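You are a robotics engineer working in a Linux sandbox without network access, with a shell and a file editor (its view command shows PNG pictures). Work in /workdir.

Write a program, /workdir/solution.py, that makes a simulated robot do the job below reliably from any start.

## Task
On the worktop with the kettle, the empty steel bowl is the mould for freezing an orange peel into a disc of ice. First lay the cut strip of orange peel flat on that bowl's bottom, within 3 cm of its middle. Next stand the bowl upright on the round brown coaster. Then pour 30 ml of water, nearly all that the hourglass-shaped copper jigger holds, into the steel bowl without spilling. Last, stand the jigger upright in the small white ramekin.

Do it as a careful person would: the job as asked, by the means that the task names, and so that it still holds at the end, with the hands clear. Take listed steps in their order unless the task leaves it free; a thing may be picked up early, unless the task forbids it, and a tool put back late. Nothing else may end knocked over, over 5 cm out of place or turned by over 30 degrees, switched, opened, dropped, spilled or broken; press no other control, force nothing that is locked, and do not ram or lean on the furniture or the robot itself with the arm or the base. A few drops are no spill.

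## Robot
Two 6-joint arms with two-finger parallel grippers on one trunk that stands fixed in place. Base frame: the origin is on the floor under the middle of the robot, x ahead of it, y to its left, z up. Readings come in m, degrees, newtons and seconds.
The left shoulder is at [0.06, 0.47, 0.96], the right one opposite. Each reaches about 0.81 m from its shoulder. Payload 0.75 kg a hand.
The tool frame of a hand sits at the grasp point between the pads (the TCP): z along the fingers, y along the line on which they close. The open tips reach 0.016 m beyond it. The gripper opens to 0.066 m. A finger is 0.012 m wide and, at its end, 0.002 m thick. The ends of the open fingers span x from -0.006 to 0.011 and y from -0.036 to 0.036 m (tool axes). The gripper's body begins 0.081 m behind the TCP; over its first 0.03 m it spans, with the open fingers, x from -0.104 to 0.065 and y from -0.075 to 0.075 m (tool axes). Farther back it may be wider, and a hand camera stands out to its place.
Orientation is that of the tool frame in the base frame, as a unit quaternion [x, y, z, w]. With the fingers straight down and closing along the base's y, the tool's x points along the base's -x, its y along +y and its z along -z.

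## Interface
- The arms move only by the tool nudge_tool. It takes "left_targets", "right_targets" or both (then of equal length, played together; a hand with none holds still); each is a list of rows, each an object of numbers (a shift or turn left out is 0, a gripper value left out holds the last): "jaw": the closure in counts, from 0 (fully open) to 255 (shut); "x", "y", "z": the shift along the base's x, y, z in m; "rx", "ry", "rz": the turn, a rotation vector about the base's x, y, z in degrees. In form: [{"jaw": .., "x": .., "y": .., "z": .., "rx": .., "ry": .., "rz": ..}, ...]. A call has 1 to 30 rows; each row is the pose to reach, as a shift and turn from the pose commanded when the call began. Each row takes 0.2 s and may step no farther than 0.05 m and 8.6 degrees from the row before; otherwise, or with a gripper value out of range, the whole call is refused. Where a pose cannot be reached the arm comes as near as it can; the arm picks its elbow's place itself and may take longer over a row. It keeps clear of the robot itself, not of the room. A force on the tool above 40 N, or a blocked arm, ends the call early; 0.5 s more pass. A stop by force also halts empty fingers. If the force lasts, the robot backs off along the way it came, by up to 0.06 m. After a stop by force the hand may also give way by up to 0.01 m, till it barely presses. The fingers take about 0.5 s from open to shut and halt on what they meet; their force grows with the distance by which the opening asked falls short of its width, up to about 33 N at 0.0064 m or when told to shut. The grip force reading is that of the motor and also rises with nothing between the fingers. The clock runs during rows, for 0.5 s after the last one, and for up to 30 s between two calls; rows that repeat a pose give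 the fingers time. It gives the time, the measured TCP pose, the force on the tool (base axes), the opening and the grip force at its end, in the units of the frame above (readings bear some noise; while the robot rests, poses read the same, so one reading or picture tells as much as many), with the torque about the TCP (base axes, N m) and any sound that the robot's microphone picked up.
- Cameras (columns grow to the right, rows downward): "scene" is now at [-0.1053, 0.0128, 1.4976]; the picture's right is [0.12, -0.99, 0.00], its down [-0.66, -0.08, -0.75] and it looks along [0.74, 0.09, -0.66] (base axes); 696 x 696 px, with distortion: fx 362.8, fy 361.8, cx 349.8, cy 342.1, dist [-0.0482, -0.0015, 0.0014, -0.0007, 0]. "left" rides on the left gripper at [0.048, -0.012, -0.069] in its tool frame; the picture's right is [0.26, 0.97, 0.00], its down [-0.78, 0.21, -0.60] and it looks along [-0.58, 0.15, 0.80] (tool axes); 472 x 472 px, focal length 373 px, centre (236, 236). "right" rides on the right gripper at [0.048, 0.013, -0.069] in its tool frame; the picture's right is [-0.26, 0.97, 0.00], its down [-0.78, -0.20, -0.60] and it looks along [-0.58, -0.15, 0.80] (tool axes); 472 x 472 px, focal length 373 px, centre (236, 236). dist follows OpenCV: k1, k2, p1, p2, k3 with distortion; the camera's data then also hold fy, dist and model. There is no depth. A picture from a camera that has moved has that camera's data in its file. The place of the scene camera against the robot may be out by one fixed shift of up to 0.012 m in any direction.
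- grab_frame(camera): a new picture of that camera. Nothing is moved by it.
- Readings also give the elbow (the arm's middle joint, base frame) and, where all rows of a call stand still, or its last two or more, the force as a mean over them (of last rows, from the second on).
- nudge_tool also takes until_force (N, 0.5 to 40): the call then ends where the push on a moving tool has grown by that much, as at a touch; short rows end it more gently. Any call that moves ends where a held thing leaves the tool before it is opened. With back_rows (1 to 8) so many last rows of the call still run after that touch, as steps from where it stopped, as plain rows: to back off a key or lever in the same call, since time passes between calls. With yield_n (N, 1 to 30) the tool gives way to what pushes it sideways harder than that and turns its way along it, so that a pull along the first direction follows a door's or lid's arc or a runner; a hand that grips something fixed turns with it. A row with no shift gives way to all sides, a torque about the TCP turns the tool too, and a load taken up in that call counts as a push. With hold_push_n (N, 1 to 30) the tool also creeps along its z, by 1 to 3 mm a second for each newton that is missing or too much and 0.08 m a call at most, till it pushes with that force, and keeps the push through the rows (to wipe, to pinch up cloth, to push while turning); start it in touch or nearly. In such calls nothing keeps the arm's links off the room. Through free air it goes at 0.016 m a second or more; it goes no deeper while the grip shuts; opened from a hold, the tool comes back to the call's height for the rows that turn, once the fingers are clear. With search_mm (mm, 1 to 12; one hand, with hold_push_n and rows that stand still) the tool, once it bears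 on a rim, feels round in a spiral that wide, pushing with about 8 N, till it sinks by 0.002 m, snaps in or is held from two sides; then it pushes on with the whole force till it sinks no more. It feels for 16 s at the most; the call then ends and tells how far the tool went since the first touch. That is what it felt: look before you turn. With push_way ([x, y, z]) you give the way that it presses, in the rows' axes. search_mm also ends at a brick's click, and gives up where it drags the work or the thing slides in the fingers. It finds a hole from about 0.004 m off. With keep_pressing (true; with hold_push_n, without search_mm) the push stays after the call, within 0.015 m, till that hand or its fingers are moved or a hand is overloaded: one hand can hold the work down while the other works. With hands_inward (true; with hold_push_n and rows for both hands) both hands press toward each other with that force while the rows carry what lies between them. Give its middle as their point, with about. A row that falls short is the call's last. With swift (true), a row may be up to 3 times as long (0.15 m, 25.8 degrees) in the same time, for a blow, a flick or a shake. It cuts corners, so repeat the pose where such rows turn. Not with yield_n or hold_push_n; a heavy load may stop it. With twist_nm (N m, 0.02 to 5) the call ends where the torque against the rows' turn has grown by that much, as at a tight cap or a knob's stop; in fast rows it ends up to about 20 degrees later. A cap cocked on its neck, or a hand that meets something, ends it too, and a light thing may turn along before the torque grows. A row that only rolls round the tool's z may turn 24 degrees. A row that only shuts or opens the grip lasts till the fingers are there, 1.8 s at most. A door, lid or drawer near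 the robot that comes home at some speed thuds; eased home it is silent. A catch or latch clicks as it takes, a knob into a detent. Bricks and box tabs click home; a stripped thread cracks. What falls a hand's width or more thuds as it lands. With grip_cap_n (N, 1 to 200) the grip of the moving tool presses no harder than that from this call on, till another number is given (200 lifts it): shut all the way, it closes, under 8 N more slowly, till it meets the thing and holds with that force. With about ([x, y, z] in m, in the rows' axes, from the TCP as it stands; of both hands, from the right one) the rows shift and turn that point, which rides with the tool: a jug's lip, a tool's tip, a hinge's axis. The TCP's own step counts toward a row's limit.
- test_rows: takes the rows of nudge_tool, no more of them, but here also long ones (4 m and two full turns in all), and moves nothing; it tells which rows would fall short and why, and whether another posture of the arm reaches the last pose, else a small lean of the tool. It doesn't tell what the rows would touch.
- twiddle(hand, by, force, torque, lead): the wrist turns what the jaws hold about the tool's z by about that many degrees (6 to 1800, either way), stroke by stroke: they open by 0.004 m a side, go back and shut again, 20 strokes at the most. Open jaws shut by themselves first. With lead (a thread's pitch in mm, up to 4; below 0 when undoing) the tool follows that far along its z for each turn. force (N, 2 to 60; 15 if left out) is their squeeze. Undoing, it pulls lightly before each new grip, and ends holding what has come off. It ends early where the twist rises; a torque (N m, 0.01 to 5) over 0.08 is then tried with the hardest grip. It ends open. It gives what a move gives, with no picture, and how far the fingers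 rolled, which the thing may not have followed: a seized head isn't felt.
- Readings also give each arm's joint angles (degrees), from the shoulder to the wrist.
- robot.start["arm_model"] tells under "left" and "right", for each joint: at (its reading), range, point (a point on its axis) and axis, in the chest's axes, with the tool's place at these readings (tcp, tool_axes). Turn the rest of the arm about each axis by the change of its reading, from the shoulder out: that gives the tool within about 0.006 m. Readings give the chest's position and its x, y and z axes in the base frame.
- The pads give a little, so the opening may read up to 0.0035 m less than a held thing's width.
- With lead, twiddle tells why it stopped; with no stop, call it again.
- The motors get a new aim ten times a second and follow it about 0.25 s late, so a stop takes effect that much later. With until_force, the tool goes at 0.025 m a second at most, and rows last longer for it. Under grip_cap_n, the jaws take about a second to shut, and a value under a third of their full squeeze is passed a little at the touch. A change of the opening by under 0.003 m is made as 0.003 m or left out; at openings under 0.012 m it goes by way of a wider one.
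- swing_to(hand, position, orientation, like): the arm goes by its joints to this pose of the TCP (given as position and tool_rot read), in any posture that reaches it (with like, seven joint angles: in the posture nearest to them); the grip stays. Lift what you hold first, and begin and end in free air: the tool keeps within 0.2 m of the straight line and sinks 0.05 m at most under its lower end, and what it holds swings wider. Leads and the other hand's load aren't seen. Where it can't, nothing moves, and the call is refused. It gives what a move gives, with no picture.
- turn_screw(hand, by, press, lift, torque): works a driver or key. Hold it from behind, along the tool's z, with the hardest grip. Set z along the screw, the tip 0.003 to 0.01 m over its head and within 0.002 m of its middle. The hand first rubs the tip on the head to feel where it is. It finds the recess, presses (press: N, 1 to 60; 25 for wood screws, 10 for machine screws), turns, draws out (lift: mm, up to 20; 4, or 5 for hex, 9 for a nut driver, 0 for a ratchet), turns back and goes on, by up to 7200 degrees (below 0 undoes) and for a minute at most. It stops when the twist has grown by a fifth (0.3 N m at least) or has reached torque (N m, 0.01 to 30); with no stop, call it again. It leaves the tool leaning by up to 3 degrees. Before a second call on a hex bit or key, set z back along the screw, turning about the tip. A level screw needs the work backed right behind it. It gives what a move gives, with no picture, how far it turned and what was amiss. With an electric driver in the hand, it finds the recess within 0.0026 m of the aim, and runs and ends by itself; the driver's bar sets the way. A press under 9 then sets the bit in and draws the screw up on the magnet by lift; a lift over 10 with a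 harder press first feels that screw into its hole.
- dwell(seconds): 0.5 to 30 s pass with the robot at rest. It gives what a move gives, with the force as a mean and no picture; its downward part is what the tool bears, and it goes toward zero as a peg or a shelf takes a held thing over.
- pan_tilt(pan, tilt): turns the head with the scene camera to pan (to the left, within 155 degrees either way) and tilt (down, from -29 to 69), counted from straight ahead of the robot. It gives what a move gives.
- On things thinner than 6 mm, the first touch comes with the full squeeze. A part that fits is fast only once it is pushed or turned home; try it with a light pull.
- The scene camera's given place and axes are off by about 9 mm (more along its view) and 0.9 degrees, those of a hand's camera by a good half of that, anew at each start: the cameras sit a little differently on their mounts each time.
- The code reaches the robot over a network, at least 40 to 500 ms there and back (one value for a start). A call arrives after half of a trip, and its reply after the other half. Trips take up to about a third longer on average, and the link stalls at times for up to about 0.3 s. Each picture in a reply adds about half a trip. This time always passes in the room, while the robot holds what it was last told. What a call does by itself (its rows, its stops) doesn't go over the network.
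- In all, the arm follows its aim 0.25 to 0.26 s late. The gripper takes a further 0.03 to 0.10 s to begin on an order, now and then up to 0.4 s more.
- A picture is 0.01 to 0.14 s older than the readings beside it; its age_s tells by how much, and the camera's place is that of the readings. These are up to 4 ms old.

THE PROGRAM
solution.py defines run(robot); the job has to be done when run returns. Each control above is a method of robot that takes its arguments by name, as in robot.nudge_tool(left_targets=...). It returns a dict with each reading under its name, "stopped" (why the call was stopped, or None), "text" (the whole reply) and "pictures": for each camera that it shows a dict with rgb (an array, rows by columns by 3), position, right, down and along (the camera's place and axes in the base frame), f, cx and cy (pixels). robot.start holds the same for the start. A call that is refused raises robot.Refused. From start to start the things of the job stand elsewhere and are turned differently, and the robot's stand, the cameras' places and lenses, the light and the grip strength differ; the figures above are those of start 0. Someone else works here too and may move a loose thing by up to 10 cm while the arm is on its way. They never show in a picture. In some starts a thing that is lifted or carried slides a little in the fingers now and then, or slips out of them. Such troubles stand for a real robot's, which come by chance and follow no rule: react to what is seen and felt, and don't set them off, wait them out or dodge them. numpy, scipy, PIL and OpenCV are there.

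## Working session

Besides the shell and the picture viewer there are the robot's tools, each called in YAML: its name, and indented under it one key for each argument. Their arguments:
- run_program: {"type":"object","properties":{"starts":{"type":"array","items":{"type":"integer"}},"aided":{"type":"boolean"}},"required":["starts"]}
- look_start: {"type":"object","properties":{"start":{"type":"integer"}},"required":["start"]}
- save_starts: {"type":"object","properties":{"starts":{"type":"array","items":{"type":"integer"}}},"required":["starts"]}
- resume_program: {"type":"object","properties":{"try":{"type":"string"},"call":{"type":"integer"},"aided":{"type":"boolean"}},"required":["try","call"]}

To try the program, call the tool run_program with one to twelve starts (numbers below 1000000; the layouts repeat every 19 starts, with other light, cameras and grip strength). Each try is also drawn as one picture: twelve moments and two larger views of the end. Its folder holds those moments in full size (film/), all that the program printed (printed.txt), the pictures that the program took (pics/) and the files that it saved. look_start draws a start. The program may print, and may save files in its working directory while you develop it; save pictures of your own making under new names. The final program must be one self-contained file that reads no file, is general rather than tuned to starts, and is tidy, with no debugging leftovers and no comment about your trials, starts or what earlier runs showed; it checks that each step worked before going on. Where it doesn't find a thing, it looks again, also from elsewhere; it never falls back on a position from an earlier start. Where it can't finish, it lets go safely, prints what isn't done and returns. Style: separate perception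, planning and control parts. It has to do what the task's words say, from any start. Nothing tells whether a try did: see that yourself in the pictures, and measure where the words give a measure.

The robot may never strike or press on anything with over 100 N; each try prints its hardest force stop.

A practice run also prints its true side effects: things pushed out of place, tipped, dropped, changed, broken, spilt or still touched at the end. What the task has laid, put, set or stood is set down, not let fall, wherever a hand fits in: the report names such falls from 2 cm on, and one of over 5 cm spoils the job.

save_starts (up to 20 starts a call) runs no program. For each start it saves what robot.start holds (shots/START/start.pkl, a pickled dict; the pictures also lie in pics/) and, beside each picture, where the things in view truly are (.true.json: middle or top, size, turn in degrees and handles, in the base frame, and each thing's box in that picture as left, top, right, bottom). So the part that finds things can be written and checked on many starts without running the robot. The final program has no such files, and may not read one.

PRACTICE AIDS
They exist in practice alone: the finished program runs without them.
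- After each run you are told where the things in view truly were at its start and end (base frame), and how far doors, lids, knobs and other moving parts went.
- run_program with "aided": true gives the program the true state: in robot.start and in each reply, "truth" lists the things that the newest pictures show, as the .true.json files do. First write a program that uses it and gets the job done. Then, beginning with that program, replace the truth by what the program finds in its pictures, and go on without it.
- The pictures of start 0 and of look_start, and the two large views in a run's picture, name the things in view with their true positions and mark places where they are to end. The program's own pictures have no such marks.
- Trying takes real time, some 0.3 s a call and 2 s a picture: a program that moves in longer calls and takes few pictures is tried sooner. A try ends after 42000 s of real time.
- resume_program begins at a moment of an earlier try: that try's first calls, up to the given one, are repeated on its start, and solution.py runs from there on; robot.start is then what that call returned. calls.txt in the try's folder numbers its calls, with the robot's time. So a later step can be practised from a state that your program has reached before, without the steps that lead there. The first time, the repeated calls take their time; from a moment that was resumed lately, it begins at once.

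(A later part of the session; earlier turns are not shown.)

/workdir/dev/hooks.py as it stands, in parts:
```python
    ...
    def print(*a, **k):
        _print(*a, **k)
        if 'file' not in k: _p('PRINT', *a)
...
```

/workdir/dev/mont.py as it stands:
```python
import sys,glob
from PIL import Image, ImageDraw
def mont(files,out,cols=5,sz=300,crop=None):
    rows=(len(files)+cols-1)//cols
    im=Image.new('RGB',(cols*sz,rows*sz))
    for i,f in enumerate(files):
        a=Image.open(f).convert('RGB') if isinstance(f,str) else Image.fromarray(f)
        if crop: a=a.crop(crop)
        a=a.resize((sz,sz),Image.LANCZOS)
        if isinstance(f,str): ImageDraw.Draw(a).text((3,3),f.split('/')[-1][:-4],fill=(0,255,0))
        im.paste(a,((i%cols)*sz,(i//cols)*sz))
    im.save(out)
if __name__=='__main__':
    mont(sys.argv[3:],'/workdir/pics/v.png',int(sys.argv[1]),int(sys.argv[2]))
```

run_program:
  starts: [570,572,573,576,577,579,582,583,584,586,587,588]
  aided: true

```text
start 570: the program ran to its end; ended at 361 s after 255 calls; force stops 0; side effects: none; picture: runs/046_start570/film.png
truly, at the start (base frame, m): orange peel middle [0.43, 0.08, 0.914]; steel cube bowl middle [0.507, 0.322, 0.938], turned 59.0 degrees; coaster middle [0.525, 0.093, 0.913], turned 162.0 degrees; tall copper jigger middle [0.505, -0.277, 0.971], turned -52.0 degrees; ramekin middle [0.552, -0.078, 0.933], turned -1.0 degrees; kettle switch middle [0.599, -0.503, 0.948], turned to 0.0 degrees (shut 0.0, open 14.0); kettle lid middle [0.673, -0.421, 1.125], turned to -0.0 degrees (shut 0.0, open 82.0); kettle middle [0.682, -0.448, 1.024], turned -70.0 degrees; kettle base middle [0.671, -0.418, 0.921], turned -70.0 degrees
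truly, at the end (base frame, m): orange peel middle [0.388, 0.095, 0.914]; steel cube bowl middle [0.507, 0.322, 0.938], turned 59.0 degrees; coaster middle [0.525, 0.093, 0.913], turned 162.0 degrees; tall copper jigger middle [0.505, -0.277, 0.971], turned -52.0 degrees; ramekin middle [0.552, -0.078, 0.933], turned -1.0 degrees; top sink run drawer middle [0.574, 0.105, 0.787], slid to 0.0 (shut 0.0, open 0.475); kettle switch middle [0.599, -0.503, 0.948], turned to 0.0 degrees (shut 0.0, open 14.0); kettle lid middle [0.673, -0.421, 1.125], turned to -0.0 degrees (shut 0.0, open 82.0); kettle middle [0.682, -0.448, 1.024], turned -70.0 degrees
truly, parts that move: kettle switch turns from 0 (shut) to 14 (open) degrees: 0 at the start, 0 to 0 on the way, 0 at the end; kettle lid turns from 0 (shut) to 82 (open) degrees: -0 at the start, -0 to -0 on the way, -0 at the end; top sink run drawer slides from 0 (shut) to 475 (open) mm: 0 at the start, 0 to 0 on the way, 0 at the end; second sink run drawer slides from 0 (shut) to 475 (open) mm: 0 at the start, 0 to 0 on the way, 0 at the end
Trouble: the left arm was stopped: stopped in row 2 (left hand): the held thing left the tool; the commanded pose is now the measured one
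rolls ['0>1', '1>0', '0>1', '1>0']
calls 255 time 359.9 water None

start 572: the program ran to its end; ended at 339 s after 230 calls; force stops 0; side effects: none; picture: runs/046_start572/film.png
truly, at the start (base frame, m): orange peel middle [0.38, 0.03, 0.914]; steel cube bowl middle [0.652, 0.183, 0.938], turned -80.0 degrees; coaster middle [0.46, -0.02, 0.913], turned -14.0 degrees; tall copper jigger middle [0.445, -0.137, 0.971], turned 174.0 degrees; ramekin middle [0.534, -0.245, 0.933], turned -154.0 degrees
truly, at the end (base frame, m): orange peel middle [0.372, 0.176, 0.914]; steel cube bowl middle [0.652, 0.183, 0.938], turned -80.0 degrees; coaster middle [0.46, -0.02, 0.913], turned -14.0 degrees; tall copper jigger middle [0.445, -0.137, 0.971], turned 174.0 degrees; ramekin middle [0.534, -0.245, 0.933], turned -154.0 degrees; kettle switch middle [0.549, -0.553, 0.948], turned to 0.0 degrees (shut 0.0, open 14.0); kettle lid middle [0.622, -0.471, 1.125], turned to -0.0 degrees (shut 0.0, open 82.0); top sink run drawer middle [0.524, 0.055, 0.787], slid to 0.0 (shut 0.0, open 0.475); kettle middle [0.632, -0.498, 1.024], turned -70.0 degrees; kettle base middle [0.621, -0.468, 0.921], turned -70.0 degrees
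truly, parts that move: kettle lid turns from 0 (shut) to 82 (open) degrees: -0 at the start, -0 to -0 on the way, -0 at the end; kettle switch turns from 0 (shut) to 14 (open) degrees: 0 at the start, 0 to 0 on the way, 0 at the end; top sink run drawer slides from 0 (shut) to 475 (open) mm: 0 at the start, 0 to 0 on the way, 0 at the end; second sink run drawer slides from 0 (shut) to 475 (open) mm: 0 at the start, 0 to 0 on the way, 0 at the end
rolls ['0>0', '0>1', '1>0', '0>1']
calls 230 time 337.2 water None

start 573: the program ran to its end; ended at 264 s after 225 calls; force stops 0; side effects: none; picture: runs/046_start573/film.png
truly, at the start (base frame, m): orange peel middle [0.33, 0.13, 0.914]; steel cube bowl middle [0.559, 0.32, 0.938], turned 36.0 degrees; coaster middle [0.507, 0.085, 0.913], turned -64.0 degrees; tall copper jigger middle [0.383, 0.009, 0.971], turned -66.0 degrees; ramekin middle [0.518, -0.147, 0.933], turned 149.0 degrees; kettle switch middle [0.499, -0.453, 0.948], turned to 0.0 degrees (shut 0.0, open 14.0); kettle lid middle [0.573, -0.371, 1.125], turned to -0.0 degrees (shut 0.0, open 82.0); kettle middle [0.582, -0.398, 1.024], turned -70.0 degrees; kettle base middle [0.571, -0.368, 0.921], turned -70.0 degrees; top sink run drawer middle [0.474, 0.155, 0.787], slid to 0.0 (shut 0.0, open 0.475)
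truly, at the end (base frame, m): orange peel middle [0.378, 0.258, 0.914]; steel cube bowl middle [0.559, 0.32, 0.938], turned 36.0 degrees; coaster middle [0.507, 0.085, 0.913], turned -64.0 degrees; tall copper jigger middle [0.383, 0.009, 0.971], turned -66.0 degrees; ramekin middle [0.518, -0.147, 0.933], turned 149.0 degrees; top sink run drawer middle [0.474, 0.155, 0.787], slid to 0.0 (shut 0.0, open 0.475); kettle switch middle [0.499, -0.453, 0.948], turned to 0.0 degrees (shut 0.0, open 14.0); kettle lid middle [0.573, -0.371, 1.125], turned to -0.0 degrees (shut 0.0, open 82.0); kettle middle [0.582, -0.398, 1.024], turned -70.0 degrees; kettle base middle [0.571, -0.368, 0.921], turned -70.0 degrees; second sink run drawer middle [0.474, 0.155, 0.641], slid to 0.0 (shut 0.0, open 0.475); orange middle [0.661, 0.003, 0.953]
truly, parts that move: kettle switch turns from 0 (shut) to 14 (open) degrees: 0 at the start, 0 to 0 on the way, 0 at the end; kettle lid turns from 0 (shut) to 82 (open) degrees: -0 at the start, -0 to -0 on the way, -0 at the end; top sink run drawer slides from 0 (shut) to 475 (open) mm: 0 at the start, 0 to 0 on the way, 0 at the end; second sink run drawer slides from 0 (shut) to 475 (open) mm: 0 at the start, 0 to 0 on the way, 0 at the end
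rolls ['0>1', '1>0', '0>1', '1>0']
calls 225 time 263.4 water None

start 576: the program ran to its end; ended at 355 s after 255 calls; force stops 0; side effects: none; picture: runs/046_start576/film.png
truly, at the start (base frame, m): orange peel middle [0.43, 0.13, 0.914]; steel cube bowl middle [0.436, 0.286, 0.938], turned -103.0 degrees; coaster middle [0.542, 0.069, 0.913], turned 68.0 degrees; tall copper jigger middle [0.467, -0.111, 0.971], turned 77.0 degrees; ramekin middle [0.603, -0.097, 0.933], turned 126.0 degrees; kettle switch middle [0.599, -0.453, 0.948], turned to 0.0 degrees (shut 0.0, open 14.0); kettle lid middle [0.673, -0.371, 1.125], turned to -0.0 degrees (shut 0.0, open 82.0); kettle middle [0.682, -0.398, 1.024], turned -70.0 degrees
truly, at the end (base frame, m): orange peel middle [0.344, 0.042, 0.914]; steel cube bowl middle [0.436, 0.286, 0.938], turned -103.0 degrees; coaster middle [0.542, 0.069, 0.913], turned 68.0 degrees; tall copper jigger middle [0.467, -0.111, 0.971], turned 77.0 degrees; ramekin middle [0.603, -0.097, 0.933], turned 126.0 degrees; top sink run drawer middle [0.574, 0.155, 0.787], slid to 0.0 (shut 0.0, open 0.475); kettle switch middle [0.599, -0.453, 0.948], turned to 0.0 degrees (shut 0.0, open 14.0); kettle lid middle [0.673, -0.371, 1.125], turned to -0.0 degrees (shut 0.0, open 82.0); orange middle [0.761, 0.003, 0.953]; kettle middle [0.682, -0.398, 1.024], turned -70.0 degrees
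truly, parts that move: kettle switch turns from 0 (shut) to 14 (open) degrees: 0 at the start, 0 to 0 on the way, 0 at the end; kettle lid turns from 0 (shut) to 82 (open) degrees: -0 at the start, -0 to -0 on the way, -0 at the end; top sink run drawer slides from 0 (shut) to 475 (open) mm: 0 at the start, 0 to 0 on the way, 0 at the end; second sink run drawer slides from 0 (shut) to 475 (open) mm: 0 at the start, 0 to 0 on the way, 0 at the end
Trouble: the left arm was stopped: stopped in row 2 (left hand): the held thing left the tool; the commanded pose is now the measured one
rolls ['0>1', '1>1', '1>0', '0>0']
calls 255 time 353.6 water None

start 577: the program ran to its end; ended at 285 s after 247 calls; force stops 0; side effects: none; picture: runs/046_start577/film.png
truly, at the start (base frame, m): orange peel middle [0.33, 0.08, 0.914]; steel cube bowl middle [0.356, 0.212, 0.938], turned -155.0 degrees; coaster middle [0.464, -0.004, 0.913], turned 12.0 degrees; tall copper jigger middle [0.295, -0.258, 0.971], turned 82.0 degrees; ramekin middle [0.492, -0.164, 0.933], turned -91.0 degrees; kettle lid middle [0.573, -0.421, 1.125], turned to -0.0 degrees (shut 0.0, open 82.0); kettle switch middle [0.499, -0.503, 0.948], turned to 0.0 degrees (shut 0.0, open 14.0); kettle middle [0.582, -0.448, 1.024], turned -70.0 degrees; kettle base middle [0.571, -0.418, 0.921], turned -70.0 degrees; top sink run drawer middle [0.474, 0.105, 0.787], slid to 0.0 (shut 0.0, open 0.475)
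truly, at the end (base frame, m): orange peel middle [0.564, 0.303, 0.914]; steel cube bowl middle [0.356, 0.212, 0.938], turned -155.0 degrees; coaster middle [0.464, -0.004, 0.913], turned 12.0 degrees; tall copper jigger middle [0.295, -0.258, 0.971], turned 82.0 degrees; ramekin middle [0.492, -0.164, 0.933], turned -91.0 degrees; top sink run drawer middle [0.474, 0.105, 0.787], slid to 0.0 (shut 0.0, open 0.475); kettle switch middle [0.499, -0.503, 0.948], turned to 0.0 degrees (shut 0.0, open 14.0); kettle lid middle [0.573, -0.421, 1.125], turned to -0.0 degrees (shut 0.0, open 82.0); kettle middle [0.582, -0.448, 1.024], turned -70.0 degrees; orange middle [0.661, -0.047, 0.953]; kettle base middle [0.571, -0.418, 0.921], turned -70.0 degrees; second sink run drawer middle [0.474, 0.105, 0.641], slid to 0.0 (shut 0.0, open 0.475); white fruit bowl middle [0.707, -0.065, 0.934], turned -90.0 degrees; orange middle [0.754, -0.049, 0.953]; tap lever middle [0.777, 0.65, 0.982], turned to 0.0 degrees (shut 0.0, open 40.0)
truly, parts that move: kettle lid turns from 0 (shut) to 82 (open) degrees: -0 at the start, -0 to -0 on the way, -0 at the end; kettle switch turns from 0 (shut) to 14 (open) degrees: 0 at the start, 0 to 0 on the way, 0 at the end; top sink run drawer slides from 0 (shut) to 475 (open) mm: 0 at the start, 0 to 0 on the way, 0 at the end; second sink run drawer slides from 0 (shut) to 475 (open) mm: 0 at the start, 0 to 0 on the way, 0 at the end; tap lever turns from 0 (shut) to 40 (open) degrees: 0 at the start, 0 to 0 on the way, 0 at the end; tap spout turns from 0 (shut) to 60 (open) degrees: 0 at the start, 0 to 0 on the way, 0 at the end
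Trouble: the peel has slipped from the fingers
rolls ['0>0', '0>0', '0>1', '1>0']
calls 247 time 285.1 water None

start 579: the program ran to its end; ended at 273 s after 248 calls; force stops 0; side effects: none; picture: runs/046_start579/film.png
truly, at the start (base frame, m): orange peel middle [0.33, 0.18, 0.914]; steel cube bowl middle [0.564, 0.301, 0.938], turned 140.0 degrees; coaster middle [0.512, 0.097, 0.913], turned -95.0 degrees; tall copper jigger middle [0.354, -0.038, 0.971], turned -125.0 degrees; ramekin middle [0.484, -0.104, 0.933], turned 88.0 degrees; kettle switch middle [0.499, -0.403, 0.948], turned to 0.0 degrees (shut 0.0, open 14.0); kettle lid middle [0.573, -0.321, 1.125], turned to -0.0 degrees (shut 0.0, open 82.0); kettle middle [0.582, -0.348, 1.024], turned -70.0 degrees; kettle base middle [0.571, -0.318, 0.921], turned -70.0 degrees; top sink run drawer middle [0.474, 0.205, 0.787], slid to 0.0 (shut 0.0, open 0.475)
truly, at the end (base frame, m): orange peel middle [0.382, 0.298, 0.914]; steel cube bowl middle [0.564, 0.301, 0.938], turned 140.0 degrees; coaster middle [0.512, 0.097, 0.913], turned -95.0 degrees; tall copper jigger middle [0.354, -0.038, 0.971], turned -125.0 degrees; ramekin middle [0.484, -0.104, 0.933], turned 88.0 degrees; top sink run drawer middle [0.474, 0.205, 0.787], slid to 0.0 (shut 0.0, open 0.475); kettle switch middle [0.499, -0.403, 0.948], turned to 0.0 degrees (shut 0.0, open 14.0); kettle lid middle [0.573, -0.321, 1.125], turned to -0.0 degrees (shut 0.0, open 82.0); kettle middle [0.582, -0.348, 1.024], turned -70.0 degrees; kettle base middle [0.571, -0.318, 0.921], turned -70.0 degrees; second sink run drawer middle [0.474, 0.205, 0.641], slid to 0.0 (shut 0.0, open 0.475); orange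 middle [0.661, 0.053, 0.953]
truly, parts that move: kettle switch turns from 0 (shut) to 14 (open) degrees: 0 at the start, 0 to 0 on the way, 0 at the end; kettle lid turns from 0 (shut) to 82 (open) degrees: -0 at the start, -0 to -0 on the way, -0 at the end; top sink run drawer slides from 0 (shut) to 475 (open) mm: 0 at the start, 0 to 0 on the way, 0 at the end; second sink run drawer slides from 0 (shut) to 475 (open) mm: 0 at the start, 0 to 0 on the way, 0 at the end
Trouble: the peel has slipped from the fingers
rolls ['0>1', '1>0', '0>1', '1>0']
calls 248 time 273.1 water None

start 582: the program ran to its end; ended at 401 s after 282 calls; force stops 0; side effects: none; picture: runs/046_start582/film.png
truly, at the start (base frame, m): orange peel middle [0.38, 0.13, 0.914]; steel cube bowl middle [0.509, 0.331, 0.938], turned 123.0 degrees; coaster middle [0.45, 0.088, 0.913], turned 53.0 degrees; tall copper jigger middle [0.367, -0.17, 0.971], turned -31.0 degrees; ramekin middle [0.573, -0.107, 0.933], turned 0.0 degrees; kettle switch middle [0.549, -0.453, 0.948], turned to 0.0 degrees (shut 0.0, open 14.0); kettle lid middle [0.623, -0.371, 1.125], turned to -0.0 degrees (shut 0.0, open 82.0); kettle middle [0.632, -0.398, 1.024], turned -70.0 degrees; kettle base middle [0.621, -0.368, 0.921], turned -70.0 degrees
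truly, at the end (base frame, m): orange peel middle [0.379, 0.215, 0.914]; steel cube bowl middle [0.509, 0.331, 0.938], turned 123.0 degrees; coaster middle [0.45, 0.088, 0.913], turned 53.0 degrees; tall copper jigger middle [0.367, -0.17, 0.971], turned -31.0 degrees; ramekin middle [0.573, -0.107, 0.933], turned 0.0 degrees; top sink run drawer middle [0.524, 0.155, 0.787], slid to 0.0 (shut 0.0, open 0.475); kettle switch middle [0.549, -0.453, 0.948], turned to 0.0 degrees (shut 0.0, open 14.0); kettle lid middle [0.623, -0.371, 1.125], turned to -0.0 degrees (shut 0.0, open 82.0); kettle middle [0.632, -0.398, 1.024], turned -70.0 degrees; kettle base middle [0.621, -0.368, 0.921], turned -70.0 degrees; second sink run drawer middle [0.524, 0.155, 0.641], slid to 0.0 (shut 0.0, open 0.475)
truly, parts that move: kettle switch turns from 0 (shut) to 14 (open) degrees: 0 at the start, 0 to 0 on the way, 0 at the end; kettle lid turns from 0 (shut) to 82 (open) degrees: -0 at the start, -0 to -0 on the way, -0 at the end; top sink run drawer slides from 0 (shut) to 475 (open) mm: 0 at the start, 0 to 0 on the way, 0 at the end; second sink run drawer slides from 0 (shut) to 475 (open) mm: 0 at the start, 0 to 0 on the way, 0 at the end; third sink run drawer slides from 0 (shut) to 475 (open) mm: 0 at the start, 0 to 0 on the way, 0 at the end
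Trouble: the peel has slipped from the fingers
rolls ['0>1', '1>0', '0>1', '1>0']
calls 282 time 400.5 water None

start 583: the program ran to its end; ended at 346 s after 239 calls; force stops 0; side effects: none; picture: runs/046_start583/film.png
truly, at the start (base frame, m): orange peel middle [0.38, 0.13, 0.914]; steel cube bowl middle [0.484, 0.301, 0.938], turned 171.0 degrees; coaster middle [0.428, 0.005, 0.913], turned 142.0 degrees; tall copper jigger middle [0.544, -0.177, 0.971], turned -88.0 degrees; ramekin middle [0.58, -0.083, 0.933], turned -93.0 degrees; kettle switch middle [0.549, -0.453, 0.948], turned to 0.0 degrees (shut 0.0, open 14.0); kettle lid middle [0.623, -0.371, 1.125], turned to -0.0 degrees (shut 0.0, open 82.0); kettle middle [0.632, -0.398, 1.024], turned -70.0 degrees; kettle base middle [0.621, -0.368, 0.921], turned -70.0 degrees
truly, at the end (base frame, m): orange peel middle [0.393, 0.156, 0.914]; steel cube bowl middle [0.532, 0.326, 0.938], turned 170.0 degrees; coaster middle [0.428, 0.005, 0.913], turned 142.0 degrees; tall copper jigger middle [0.544, -0.177, 0.971], turned -88.0 degrees; ramekin middle [0.58, -0.083, 0.933], turned -93.0 degrees; top sink run drawer middle [0.524, 0.155, 0.787], slid to 0.0 (shut 0.0, open 0.475); kettle switch middle [0.549, -0.453, 0.948], turned to 0.0 degrees (shut 0.0, open 14.0); kettle lid middle [0.623, -0.371, 1.125], turned to -0.0 degrees (shut 0.0, open 82.0); kettle middle [0.632, -0.398, 1.024], turned -70.0 degrees; orange middle [0.711, 0.003, 0.953]; second sink run drawer middle [0.524, 0.155, 0.641], slid to 0.0 (shut 0.0, open 0.475); kettle base middle [0.621, -0.368, 0.921], turned -70.0 degrees
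truly, parts that move: kettle switch turns from 0 (shut) to 14 (open) degrees: 0 at the start, 0 to 0 on the way, 0 at the end; kettle lid turns from 0 (shut) to 82 (open) degrees: -0 at the start, -0 to -0 on the way, -0 at the end; top sink run drawer slides from 0 (shut) to 475 (open) mm: 0 at the start, 0 to 0 on the way, 0 at the end; second sink run drawer slides from 0 (shut) to 475 (open) mm: 0 at the start, 0 to 0 on the way, 0 at the end; third sink run drawer slides from 0 (shut) to 475 (open) mm: 0 at the start, 0 to 0 on the way, 0 at the end
rolls ['0>1', '1>0', '0>1', '1>0']
calls 239 time 344.6 water None

start 584: the program ran to its end; ended at 110 s after 87 calls; force stops 0; side effects: none; picture: runs/046_start584/film.png
truly, at the start (base frame, m): orange peel middle [0.38, 0.08, 0.914]; steel cube bowl middle [0.421, 0.246, 0.938], turned -16.0 degrees; coaster middle [0.436, -0.01, 0.913], turned 119.0 degrees; tall copper jigger middle [0.463, -0.122, 0.971], turned 110.0 degrees; ramekin middle [0.576, -0.095, 0.933], turned 98.0 degrees; kettle switch middle [0.549, -0.503, 0.948], turned to 0.0 degrees (shut 0.0, open 14.0); kettle lid middle [0.623, -0.421, 1.125], turned to -0.0 degrees (shut 0.0, open 82.0); kettle middle [0.632, -0.448, 1.024], turned -70.0 degrees; kettle base middle [0.621, -0.418, 0.921], turned -70.0 degrees
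truly, at the end (base frame, m): orange peel middle [0.394, 0.092, 0.914]; steel cube bowl middle [0.421, 0.246, 0.938], turned -16.0 degrees; coaster middle [0.436, -0.01, 0.913], turned 119.0 degrees; tall copper jigger middle [0.463, -0.122, 0.971], turned 110.0 degrees; ramekin middle [0.576, -0.095, 0.933], turned 98.0 degrees; top sink run drawer middle [0.524, 0.105, 0.787], slid to 0.0 (shut 0.0, open 0.475); kettle switch middle [0.549, -0.503, 0.948], turned to 0.0 degrees (shut 0.0, open 14.0); kettle lid middle [0.623, -0.421, 1.125], turned to -0.0 degrees (shut 0.0, open 82.0); kettle middle [0.632, -0.448, 1.024], turned -70.0 degrees; orange middle [0.711, -0.047, 0.953]; second sink run drawer middle [0.524, 0.105, 0.641], slid to 0.0 (shut 0.0, open 0.475); kettle base middle [0.621, -0.418, 0.921], turned -70.0 degrees
truly, parts that move: kettle switch turns from 0 (shut) to 14 (open) degrees: 0 at the start, 0 to 0 on the way, 0 at the end; kettle lid turns from 0 (shut) to 82 (open) degrees: -0 at the start, -0 to -0 on the way, -0 at the end; top sink run drawer slides from 0 (shut) to 475 (open) mm: 0 at the start, 0 to 0 on the way, 0 at the end; second sink run drawer slides from 0 (shut) to 475 (open) mm: 0 at the start, 0 to 0 on the way, 0 at the end
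Trouble: there is no reachable and clear pose to take the peel
Trouble: there is no reachable and clear pose to take the peel
Trouble: there is no reachable and clear pose to take the peel
Trouble: there is no reachable and clear pose to take the peel
Trouble: there is no reachable and clear pose to take the peel
Trouble: there is no reachable and clear pose to take the peel
Trouble: there is no reachable and clear pose to take the peel
Trouble: there is no reachable and clear pose to take the peel
Trouble: there is no reachable and clear pose to take the peel
rolls ['0>0', '0>0!', '0>0!', '0>0!']
calls 87 time 110.0 water None

start 586: the program ran to its end; ended at 278 s after 243 calls; force stops 0; side effects: none; picture: runs/046_start586/film.png
truly, at the start (base frame, m): orange peel middle [0.33, 0.13, 0.914]; steel cube bowl middle [0.397, 0.266, 0.938], turned 18.0 degrees; coaster middle [0.349, 0.029, 0.913], turned 139.0 degrees; tall copper jigger middle [0.333, -0.217, 0.971], turned 76.0 degrees; ramekin middle [0.481, -0.047, 0.933], turned 95.0 degrees; kettle switch middle [0.499, -0.453, 0.948], turned to 0.0 degrees (shut 0.0, open 14.0); kettle lid middle [0.573, -0.371, 1.125], turned to -0.0 degrees (shut 0.0, open 82.0); kettle middle [0.582, -0.398, 1.024], turned -70.0 degrees; kettle base middle [0.571, -0.368, 0.921], turned -70.0 degrees; top sink run drawer middle [0.474, 0.155, 0.787], slid to 0.0 (shut 0.0, open 0.475)
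truly, at the end (base frame, m): orange peel middle [0.524, 0.172, 0.914]; steel cube bowl middle [0.397, 0.266, 0.938], turned 18.0 degrees; coaster middle [0.349, 0.029, 0.913], turned 139.0 degrees; tall copper jigger middle [0.333, -0.217, 0.971], turned 76.0 degrees; ramekin middle [0.481, -0.047, 0.933], turned 95.0 degrees; top sink run drawer middle [0.474, 0.155, 0.787], slid to 0.0 (shut 0.0, open 0.475); orange middle [0.661, 0.003, 0.953]; kettle switch middle [0.499, -0.453, 0.948], turned to 0.0 degrees (shut 0.0, open 14.0); kettle lid middle [0.573, -0.371, 1.125], turned to -0.0 degrees (shut 0.0, open 82.0); white fruit bowl middle [0.707, -0.015, 0.934], turned -90.0 degrees; orange middle [0.706, -0.061, 0.953]; orange middle [0.754, 0.001, 0.953]; kettle middle [0.582, -0.398, 1.024], turned -70.0 degrees; second sink run drawer middle [0.474, 0.155, 0.641], slid to 0.0 (shut 0.0, open 0.475); kettle base middle [0.571, -0.368, 0.921], turned -70.0 degrees
truly, parts that move: kettle switch turns from 0 (shut) to 14 (open) degrees: 0 at the start, 0 to 0 on the way, 0 at the end; kettle lid turns from 0 (shut) to 82 (open) degrees: -0 at the start, -0 to -0 on the way, -0 at the end; top sink run drawer slides from 0 (shut) to 475 (open) mm: 0 at the start, 0 to 0 on the way, 0 at the end; second sink run drawer slides from 0 (shut) to 475 (open) mm: 0 at the start, 0 to 0 on the way, 0 at the end
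rolls ['0>0', '0>1', '1>0', '0>1']
calls 243 time 277.6 water None

start 587: the program ran to its end; ended at 417 s after 325 calls; force stops 0; side effects: none; picture: runs/046_start587/film.png
truly, at the start (base frame, m): orange peel middle [0.33, 0.08, 0.914]; steel cube bowl middle [0.388, 0.319, 0.938], turned 64.0 degrees; coaster middle [0.461, -0.012, 0.913], turned -15.0 degrees; tall copper jigger middle [0.39, -0.146, 0.971], turned 111.0 degrees; ramekin middle [0.525, -0.217, 0.933], turned -10.0 degrees; kettle lid middle [0.573, -0.421, 1.125], turned to -0.0 degrees (shut 0.0, open 82.0); kettle switch middle [0.499, -0.503, 0.948], turned to 0.0 degrees (shut 0.0, open 14.0); kettle middle [0.582, -0.448, 1.024], turned -70.0 degrees; kettle base middle [0.571, -0.418, 0.921], turned -70.0 degrees; top sink run drawer middle [0.474, 0.105, 0.787], slid to 0.0 (shut 0.0, open 0.475)
truly, at the end (base frame, m): orange peel middle [0.409, 0.121, 0.914]; steel cube bowl middle [0.388, 0.319, 0.938], turned 64.0 degrees; coaster middle [0.461, -0.012, 0.913], turned -15.0 degrees; tall copper jigger middle [0.39, -0.146, 0.971], turned 111.0 degrees; ramekin middle [0.525, -0.217, 0.933], turned -10.0 degrees; top sink run drawer middle [0.474, 0.105, 0.787], slid to 0.0 (shut 0.0, open 0.475); kettle switch middle [0.499, -0.503, 0.948], turned to 0.0 degrees (shut 0.0, open 14.0); kettle lid middle [0.573, -0.421, 1.125], turned to -0.0 degrees (shut 0.0, open 82.0); kettle middle [0.582, -0.448, 1.024], turned -70.0 degrees; orange middle [0.661, -0.047, 0.953]; kettle base middle [0.571, -0.418, 0.921], turned -70.0 degrees; second sink run drawer middle [0.474, 0.105, 0.641], slid to 0.0 (shut 0.0, open 0.475); white fruit bowl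 middle [0.707, -0.065, 0.934], turned -90.0 degrees; orange middle [0.706, -0.111, 0.953]
truly, parts that move: kettle lid turns from 0 (shut) to 82 (open) degrees: -0 at the start, -0 to -0 on the way, -0 at the end; kettle switch turns from 0 (shut) to 14 (open) degrees: 0 at the start, 0 to 0 on the way, 0 at the end; top sink run drawer slides from 0 (shut) to 475 (open) mm: 0 at the start, 0 to 0 on the way, 0 at the end; second sink run drawer slides from 0 (shut) to 475 (open) mm: 0 at the start, 0 to 0 on the way, 0 at the end
Trouble: the left arm was stopped: stopped in row 2 (left hand): the held thing left the tool; the commanded pose is now the measured one
Trouble: the left arm was stopped: stopped in row 2 (left hand): the held thing left the tool; the commanded pose is now the measured one
Trouble: the peel has slipped from the fingers
rolls ['0>1', '1>0', '0>1', '1>0']
calls 325 time 416.6 water None

start 588: the program ran to its end; ended at 133 s after 85 calls; force stops 0; side effects: none; picture: runs/046_start588/film.png
truly, at the start (base frame, m): orange peel middle [0.38, 0.13, 0.914]; steel cube bowl middle [0.4, 0.333, 0.938], turned 30.0 degrees; coaster middle [0.463, 0.067, 0.913], turned -161.0 degrees; tall copper jigger middle [0.368, -0.111, 0.971], turned -44.0 degrees; ramekin middle [0.57, -0.161, 0.933], turned -89.0 degrees; kettle switch middle [0.549, -0.453, 0.948], turned to 0.0 degrees (shut 0.0, open 14.0); kettle lid middle [0.623, -0.371, 1.125], turned to -0.0 degrees (shut 0.0, open 82.0); kettle middle [0.632, -0.398, 1.024], turned -70.0 degrees; kettle base middle [0.621, -0.368, 0.921], turned -70.0 degrees
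truly, at the end (base frame, m): orange peel middle [0.401, 0.161, 0.914]; steel cube bowl middle [0.4, 0.333, 0.938], turned 30.0 degrees; coaster middle [0.463, 0.067, 0.913], turned -161.0 degrees; tall copper jigger middle [0.368, -0.111, 0.971], turned -44.0 degrees; ramekin middle [0.57, -0.161, 0.933], turned -89.0 degrees; top sink run drawer middle [0.524, 0.155, 0.787], slid to 0.0 (shut 0.0, open 0.475); kettle switch middle [0.549, -0.453, 0.948], turned to 0.0 degrees (shut 0.0, open 14.0); kettle lid middle [0.623, -0.371, 1.125], turned to -0.0 degrees (shut 0.0, open 82.0); kettle middle [0.632, -0.398, 1.024], turned -70.0 degrees; orange middle [0.711, 0.003, 0.953]; second sink run drawer middle [0.524, 0.155, 0.641], slid to 0.0 (shut 0.0, open 0.475); kettle base middle [0.621, -0.368, 0.921], turned -70.0 degrees
truly, parts that move: kettle switch turns from 0 (shut) to 14 (open) degrees: 0 at the start, 0 to 0 on the way, 0 at the end; kettle lid turns from 0 (shut) to 82 (open) degrees: -0 at the start, -0 to -0 on the way, -0 at the end; top sink run drawer slides from 0 (shut) to 475 (open) mm: 0 at the start, 0 to 0 on the way, 0 at the end; second sink run drawer slides from 0 (shut) to 475 (open) mm: 0 at the start, 0 to 0 on the way, 0 at the end
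Trouble: there is no reachable and clear pose to take the peel
Trouble: there is no reachable and clear pose to take the peel
Trouble: there is no reachable and clear pose to take the peel
Trouble: there is no reachable and clear pose to take the peel
Trouble: there is no reachable and clear pose to take the peel
Trouble: there is no reachable and clear pose to take the peel
Trouble: there is no reachable and clear pose to take the peel
Trouble: there is no reachable and clear pose to take the peel
Trouble: there is no reachable and clear pose to take the peel
rolls ['0>0', '0>0!', '0>0!', '0>0!']
calls 85 time 132.0 water None
```

```bash
cd /workdir; cat > dev/t22.py <<'E'
import re, glob, sys, numpy as np
for f in sorted(glob.glob('/workdir/runs/%s*/dev.txt' % sys.argv[1])):
    out = ''
    for line in open(f):
        if 'jaws (np' in line: out += '\n   w%.0f' % (1000 * float(line.split()[-2]))
        m = re.search(r'\[(\d+) .*PEEL (\[.*?\]) (\[\[.*\]\]) ([\d.]+) tip \[(.*?)\] ?(old)?', line)
        if m:
            c, C, tip = np.array(eval(m[2])), np.array(eval(m[3])), np.array(m[5].split(), float)
            if tip[2] > 0.99: out += ' => %s' % ('dome' if C[:, 2].mean() < c[2] else 'dish'); continue
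            n = np.linalg.svd(C - C.mean(0))[2][2]
            out += ' | #%s tip%.0f c-tip(%s) low%.0f top%.0f tilt%.0f%s' % (m[1], 1000 * (tip[2] - .91), ' '.join('%.0f' % x for x in 1000 * (c - tip)), 1000 * (C[:, 2].min() - .91), 1000 * (float(m[4]) - .91), np.degrees(np.arccos(abs(n[2]))), ' old' if m[6] else '')
        if 'PRINT Trouble' in line: out += ' T:' + line.split('Trouble: ')[1][4:22]
        if '!!!' in line: out += ' !!!'
    print(f.split('/')[3], out)
E
python3 dev/t22.py 046
```

```text
046_start570  !!! T:left arm was stopp
   w34 | #75 tip51 c-tip(0 -3 -5) low21 top75 tilt64 | #84 tip16 c-tip(-8 -22 -6) low1 top21 tilt21 => dome
   w31 | #130 tip52 c-tip(1 1 -12) low19 top70 tilt64 | #139 tip15 c-tip(8 7 -8) low1 top22 tilt16 => dish
   w35 | #184 tip53 c-tip(-1 -5 -2) low27 top76 tilt48 | #193 tip16 c-tip(-10 -18 -3) low1 top27 tilt31 => dome
   w32 | #237 tip54 c-tip(2 1 -12) low14 top71 tilt62 | #246 tip14 c-tip(8 6 -7) low1 top22 tilt17 => dish
046_start572 
   w35 | #53 tip52 c-tip(-7 0 -6) low22 top75 tilt65 | #62 tip18 c-tip(-11 -8 -13) low2 top14 tilt12 => dish
   w34 | #108 tip52 c-tip(-5 1 0) low29 top83 tilt65 | #117 tip16 c-tip(-9 0 3) low1 top43 tilt40 => dome
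   w32 | #162 tip51 c-tip(0 6 -11) low17 top69 tilt66 | #171 tip16 c-tip(-5 0 -8) low1 top25 tilt20 => dish
   w34 | #213 tip50 c-tip(-4 0 -10) low18 top73 tilt73 | #222 tip15 c-tip(-7 -5 -2) low1 top27 tilt22 => dome
046_start573 
   w33 !!! | #54 tip53 c-tip(-8 -16 -8) low19 top74 tilt58 | #63 tip15 c-tip(-4 -19 -1) low1 top36 tilt30 => dome
   w34 | #105 tip53 c-tip(-6 -11 -10) low20 top73 tilt70 | #114 tip16 c-tip(-3 -5 -7) low1 top28 tilt23 => dish
   w34 | #156 tip53 c-tip(1 -4 -5) low24 top79 tilt65 | #165 tip16 c-tip(4 1 1) low1 top36 tilt34 => dome
   w31 | #208 tip53 c-tip(-4 -6 -14) low17 top70 tilt59 | #217 tip16 c-tip(-2 -13 -9) low2 top21 tilt16 => dish
046_start576 
   w36 | #52 tip52 c-tip(-6 -2 -7) low23 top74 tilt64 | #61 tip16 c-tip(-16 -14 -12) low2 top8 tilt2 => dome
   w34 | #106 tip50 c-tip(27 21 -46) low2 top8 tilt2 | #115 tip15 c-tip(-17 -14 -11) low2 top8 tilt2 => dome
   w32 | #159 tip52 c-tip(-4 1 -7) low23 top78 tilt64 | #168 tip16 c-tip(-7 -2 -2) low2 top39 tilt38 => dish !!! T:left arm was stopp
   w34 | #236 tip51 c-tip(-9 -3 -5) low30 top77 tilt68 | #245 tip15 c-tip(-36 -17 -11) low5 top9 tilt1 => dish
046_start577 
   w34 | #50 tip52 c-tip(1 -5 -5) low22 top76 tilt60 | #59 tip14 c-tip(-9 -18 -10) low5 top9 tilt1 => dish
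   w33 T:peel has slipped f | #112 tip51 c-tip(-5 -26 -47) low5 top9 tilt1 | #121 tip15 c-tip(-33 -73 -11) low5 top9 tilt1 => dish
   w33 | #174 tip52 c-tip(3 -10 -7) low22 top76 tilt64 | #183 tip16 c-tip(3 -16 1) low1 top36 tilt31 => dome
   w32 | #228 tip52 c-tip(3 -4 -14) low16 top69 tilt58 | #237 tip14 c-tip(5 3 -7) low2 top20 tilt14 => dish
046_start579 
   w34 T:peel has slipped f
   w34 | #82 tip51 c-tip(-1 -2 -3) low25 top79 tilt65 | #91 tip16 c-tip(-2 -8 2) low2 top37 tilt34 => dome
   w32 | #132 tip52 c-tip(-2 4 -12) low16 top72 tilt63 | #141 tip16 c-tip(2 11 -6) low2 top29 tilt24 => dish
   w33 | #182 tip51 c-tip(0 -4 -4) low26 top75 tilt57 | #191 tip14 c-tip(-1 -8 2) low1 top34 tilt30 => dome
   w33 | #231 tip52 c-tip(-1 5 -9) low21 top72 tilt64 | #240 tip15 c-tip(0 -3 -6) low1 top27 tilt21 => dish
046_start582 
   w35 | #53 tip53 c-tip(-1 2 -11) low27 top72 tilt66 | #62 tip15 c-tip(18 -5 -11) low2 top8 tilt2 => dome
   w32 | #112 tip51 c-tip(-9 3 -11) low17 top69 tilt65 | #121 tip16 c-tip(0 2 -8) low1 top24 tilt17 => dish
   w34 T:peel has slipped f
   w35 | #211 tip52 c-tip(0 3 -8) low22 top75 tilt69 | #220 tip15 c-tip(4 7 3) low1 top35 tilt31 => dome
   w33 | #265 tip52 c-tip(-9 4 -13) low17 top68 tilt67 | #274 tip15 c-tip(1 5 -8) low1 top18 tilt16 => dish
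046_start583 
   w36 | #53 tip52 c-tip(10 6 -6) low24 top76 tilt67 | #62 tip14 c-tip(24 13 -4) low1 top22 tilt24 => dome
   w32 | #107 tip53 c-tip(2 8 -11) low19 top71 tilt67 | #116 tip15 c-tip(11 7 -8) low1 top22 tilt16 => dish
   w34 !!! | #167 tip52 c-tip(10 5 -2) low35 top82 tilt79 | #176 tip15 c-tip(28 4 -1) low1 top29 tilt36 => dome
   w31 | #222 tip52 c-tip(3 6 -9) low20 top72 tilt66 | #231 tip16 c-tip(12 6 -7) low1 top25 tilt18 => dish
046_start584 
   w36 | #57 tip53 c-tip(2 -3 -6) low31 top77 tilt66 | #66 tip15 c-tip(14 3 -11) low5 top9 tilt1 => dish T:e is no reachable  T:e is no reachable  T:e is no reachable  => dish T:e is no reachable  T:e is no reachable  T:e is no reachable  => dish T:e is no reachable  T:e is no reachable  T:e is no reachable  => dish
046_start586 
   w34 | #52 tip51 c-tip(5 -4 -14) low22 top68 tilt74 | #61 tip14 c-tip(5 -70 -10) low5 top9 tilt1 => dish
   w36 | #111 tip50 c-tip(11 2 -8) low18 top72 tilt65 | #120 tip12 c-tip(21 10 -8) low2 top8 tilt2 => dome
   w31 | #167 tip50 c-tip(9 0 -11) low18 top70 tilt71 | #176 tip13 c-tip(6 -11 -8) low2 top15 tilt13 => dish
   w35 | #224 tip52 c-tip(13 5 -6) low20 top74 tilt60 | #233 tip15 c-tip(23 23 -11) low2 top8 tilt2 => dome
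046_start587  !!! T:left arm was stopp !!! T:left arm was stopp
   w32 !!! | #106 tip51 c-tip(-1 1 0) low29 top81 tilt68 | #115 tip17 c-tip(-19 -2 0) low1 top35 tilt33 => dome
   w32 | #156 tip51 c-tip(4 6 -6) low22 top77 tilt66 | #165 tip14 c-tip(1 2 -3) low2 top34 tilt32 => dish
   w33 !!! T:peel has slipped f
   w34 | #253 tip52 c-tip(5 9 -4) low21 top78 tilt63 | #262 tip16 c-tip(23 9 0) low3 top35 tilt47 => dome
   w32 | #307 tip52 c-tip(8 6 -10) low19 top72 tilt68 | #316 tip15 c-tip(-1 2 -7) low1 top22 tilt16 => dish
046_start588 
   w35 | #56 tip53 c-tip(-1 2 -7) low34 top77 tilt78 | #65 tip16 c-tip(21 12 -12) low5 top9 tilt1 => dish T:e is no reachable  T:e is no reachable  T:e is no reachable  => dish T:e is no reachable  T:e is no reachable  T:e is no reachable  => dish T:e is no reachable  T:e is no reachable  T:e is no reachable  => dish
```

```bash
cd /workdir; ls runs/046_start572/pics | head -30 | tr '\n' ' '; cat > dev/v13.py <<'E'
import sys, glob, re, cv2, numpy as np
from mont import mont
files = []
for spec in sys.argv[2:]:
    s, call = spec.split(':'); d = '/workdir/runs/%s_start%s/' % (sys.argv[1], s)
    L = sorted(glob.glob(d + 'pics/*_left.png')); n = [int(f.split('/')[-1].split('_')[0]) for f in L]
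    calls = [int(l.split()[0].rstrip(':.')) for l in open(d + 'calls.txt') if 'grab_frame' in l]
    idx = calls.index(int(call)) + 2
    k = n.index(idx) if idx in n else n.index(int(call) + 1)
    files += L[k - 3:k + 2]
mont(files, '/workdir/pics/v.png', 10, 190)
E
head -5 runs/046_start572/calls.txt; cd dev; python3 v13.py 046 572:53 572:108 576:236 576:52 577:50 577:174 584:57 583:53 586:52 586:111 588:56 582:53 573:54 579:82 570:75 587:106
```

```text
000_left.json 000_left.png 000_right.json 000_right.png 000_scene.json 000_scene.png 002_scene.json 002_scene.png 003_left.json 003_left.png 007_right.json 007_right.png 011_scene.json 011_scene.png 012_scene.json 012_scene.png 018_left.json 018_left.png 022_left.json 022_left.png 030_scene.json 030_scene.png 031_left.json 031_left.png 033_left.json 033_left.png 045_left.json 045_left.png 049_left.json 049_left.png 1 1.2 s pan_tilt
2 1.6 s grab_frame
3 2.5 s grab_frame
4 5.7 s nudge_tool
5 8.3 s nudge_toolTraceback (most recent call last):
  File "/workdir/dev/v13.py", line 9, in <module>
    k = n.index(idx) if idx in n else n.index(int(call) + 1)
                                      ~~~~~~~^^^^^^^^^^^^^^^
ValueError: 54 is not in list
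```

View /workdir/pics/v.png

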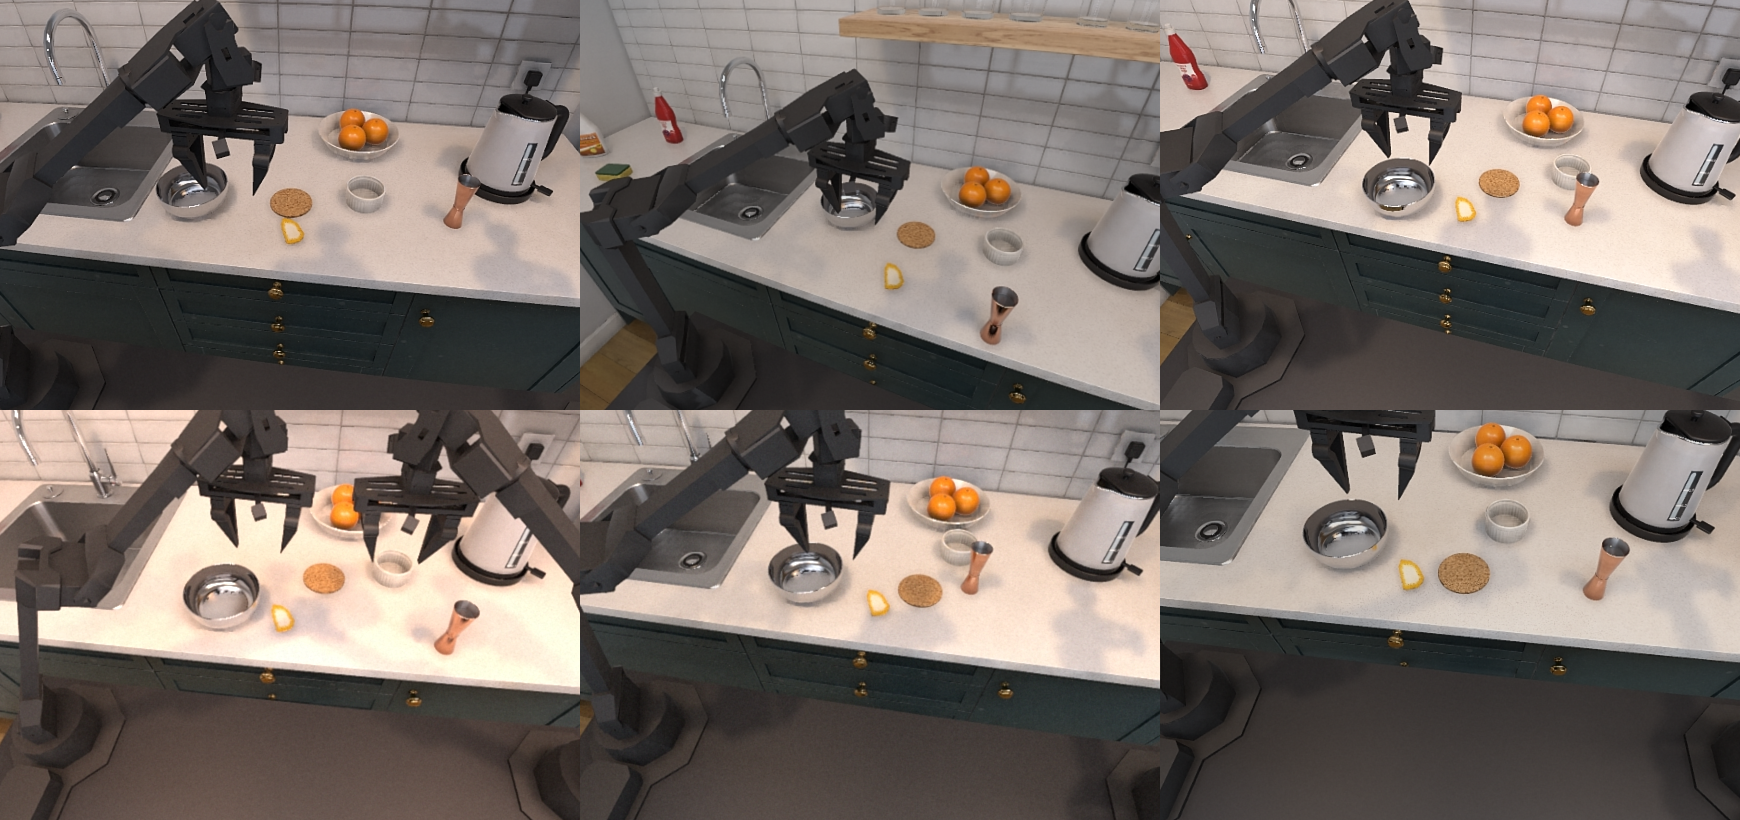

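```bash
cd /workdir; ls runs/046_start572/pics | grep png | tr '\n' ' '; cat > dev/v13.py <<'E'
import sys, glob, re, cv2, numpy as np
from mont import mont
files = []
for spec in sys.argv[2:]:
    s, call = spec.split(':'); d = '/workdir/runs/%s_start%s/' % (sys.argv[1], s)
    L = sorted(glob.glob(d + 'pics/*_left.png')); n = [int(f.split('/')[-1].split('_')[0]) for f in L]
    k = np.searchsorted(n, int(call))
    files += (L[k - 3:k + 2] + L)[:5]
mont(files, '/workdir/pics/v.png', 10, 190)
E
cd dev; python3 v13.py 046 572:53 572:108 576:236 576:52 577:50 577:174 584:57 583:53 586:52 586:111 588:56 582:53 573:54 579:82 570:75 587:106
```

```text
000_left.png 000_right.png 000_scene.png 002_scene.png 003_left.png 007_right.png 011_scene.png 012_scene.png 018_left.png 022_left.png 030_scene.png 031_left.png 033_left.png 045_left.png 049_left.png 055_scene.png 056_left.png 064_scene.png 065_left.png 075_scene.png 076_left.png 085_left.png 086_scene.png 093_scene.png 094_left.png 097_left.png 110_left.png 114_left.png 120_scene.png 121_left.png 129_scene.png 130_left.png 139_scene.png 140_left.png 149_left.png 150_scene.png 155_scene.png 156_left.png 159_left.png 170_left.png 173_left.png 179_scene.png 180_left.png 187_scene.png 188_left.png 196_scene.png 197_left.png 203_left.png 205_scene.png 210_scene.png 211_left.png 213_left.png 224_left.png 227_left.png 232_scene.png 233_left.png 240_scene.png 241_left.png 249_scene.png 250_left.png 256_left.png 257_scene.png 
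```

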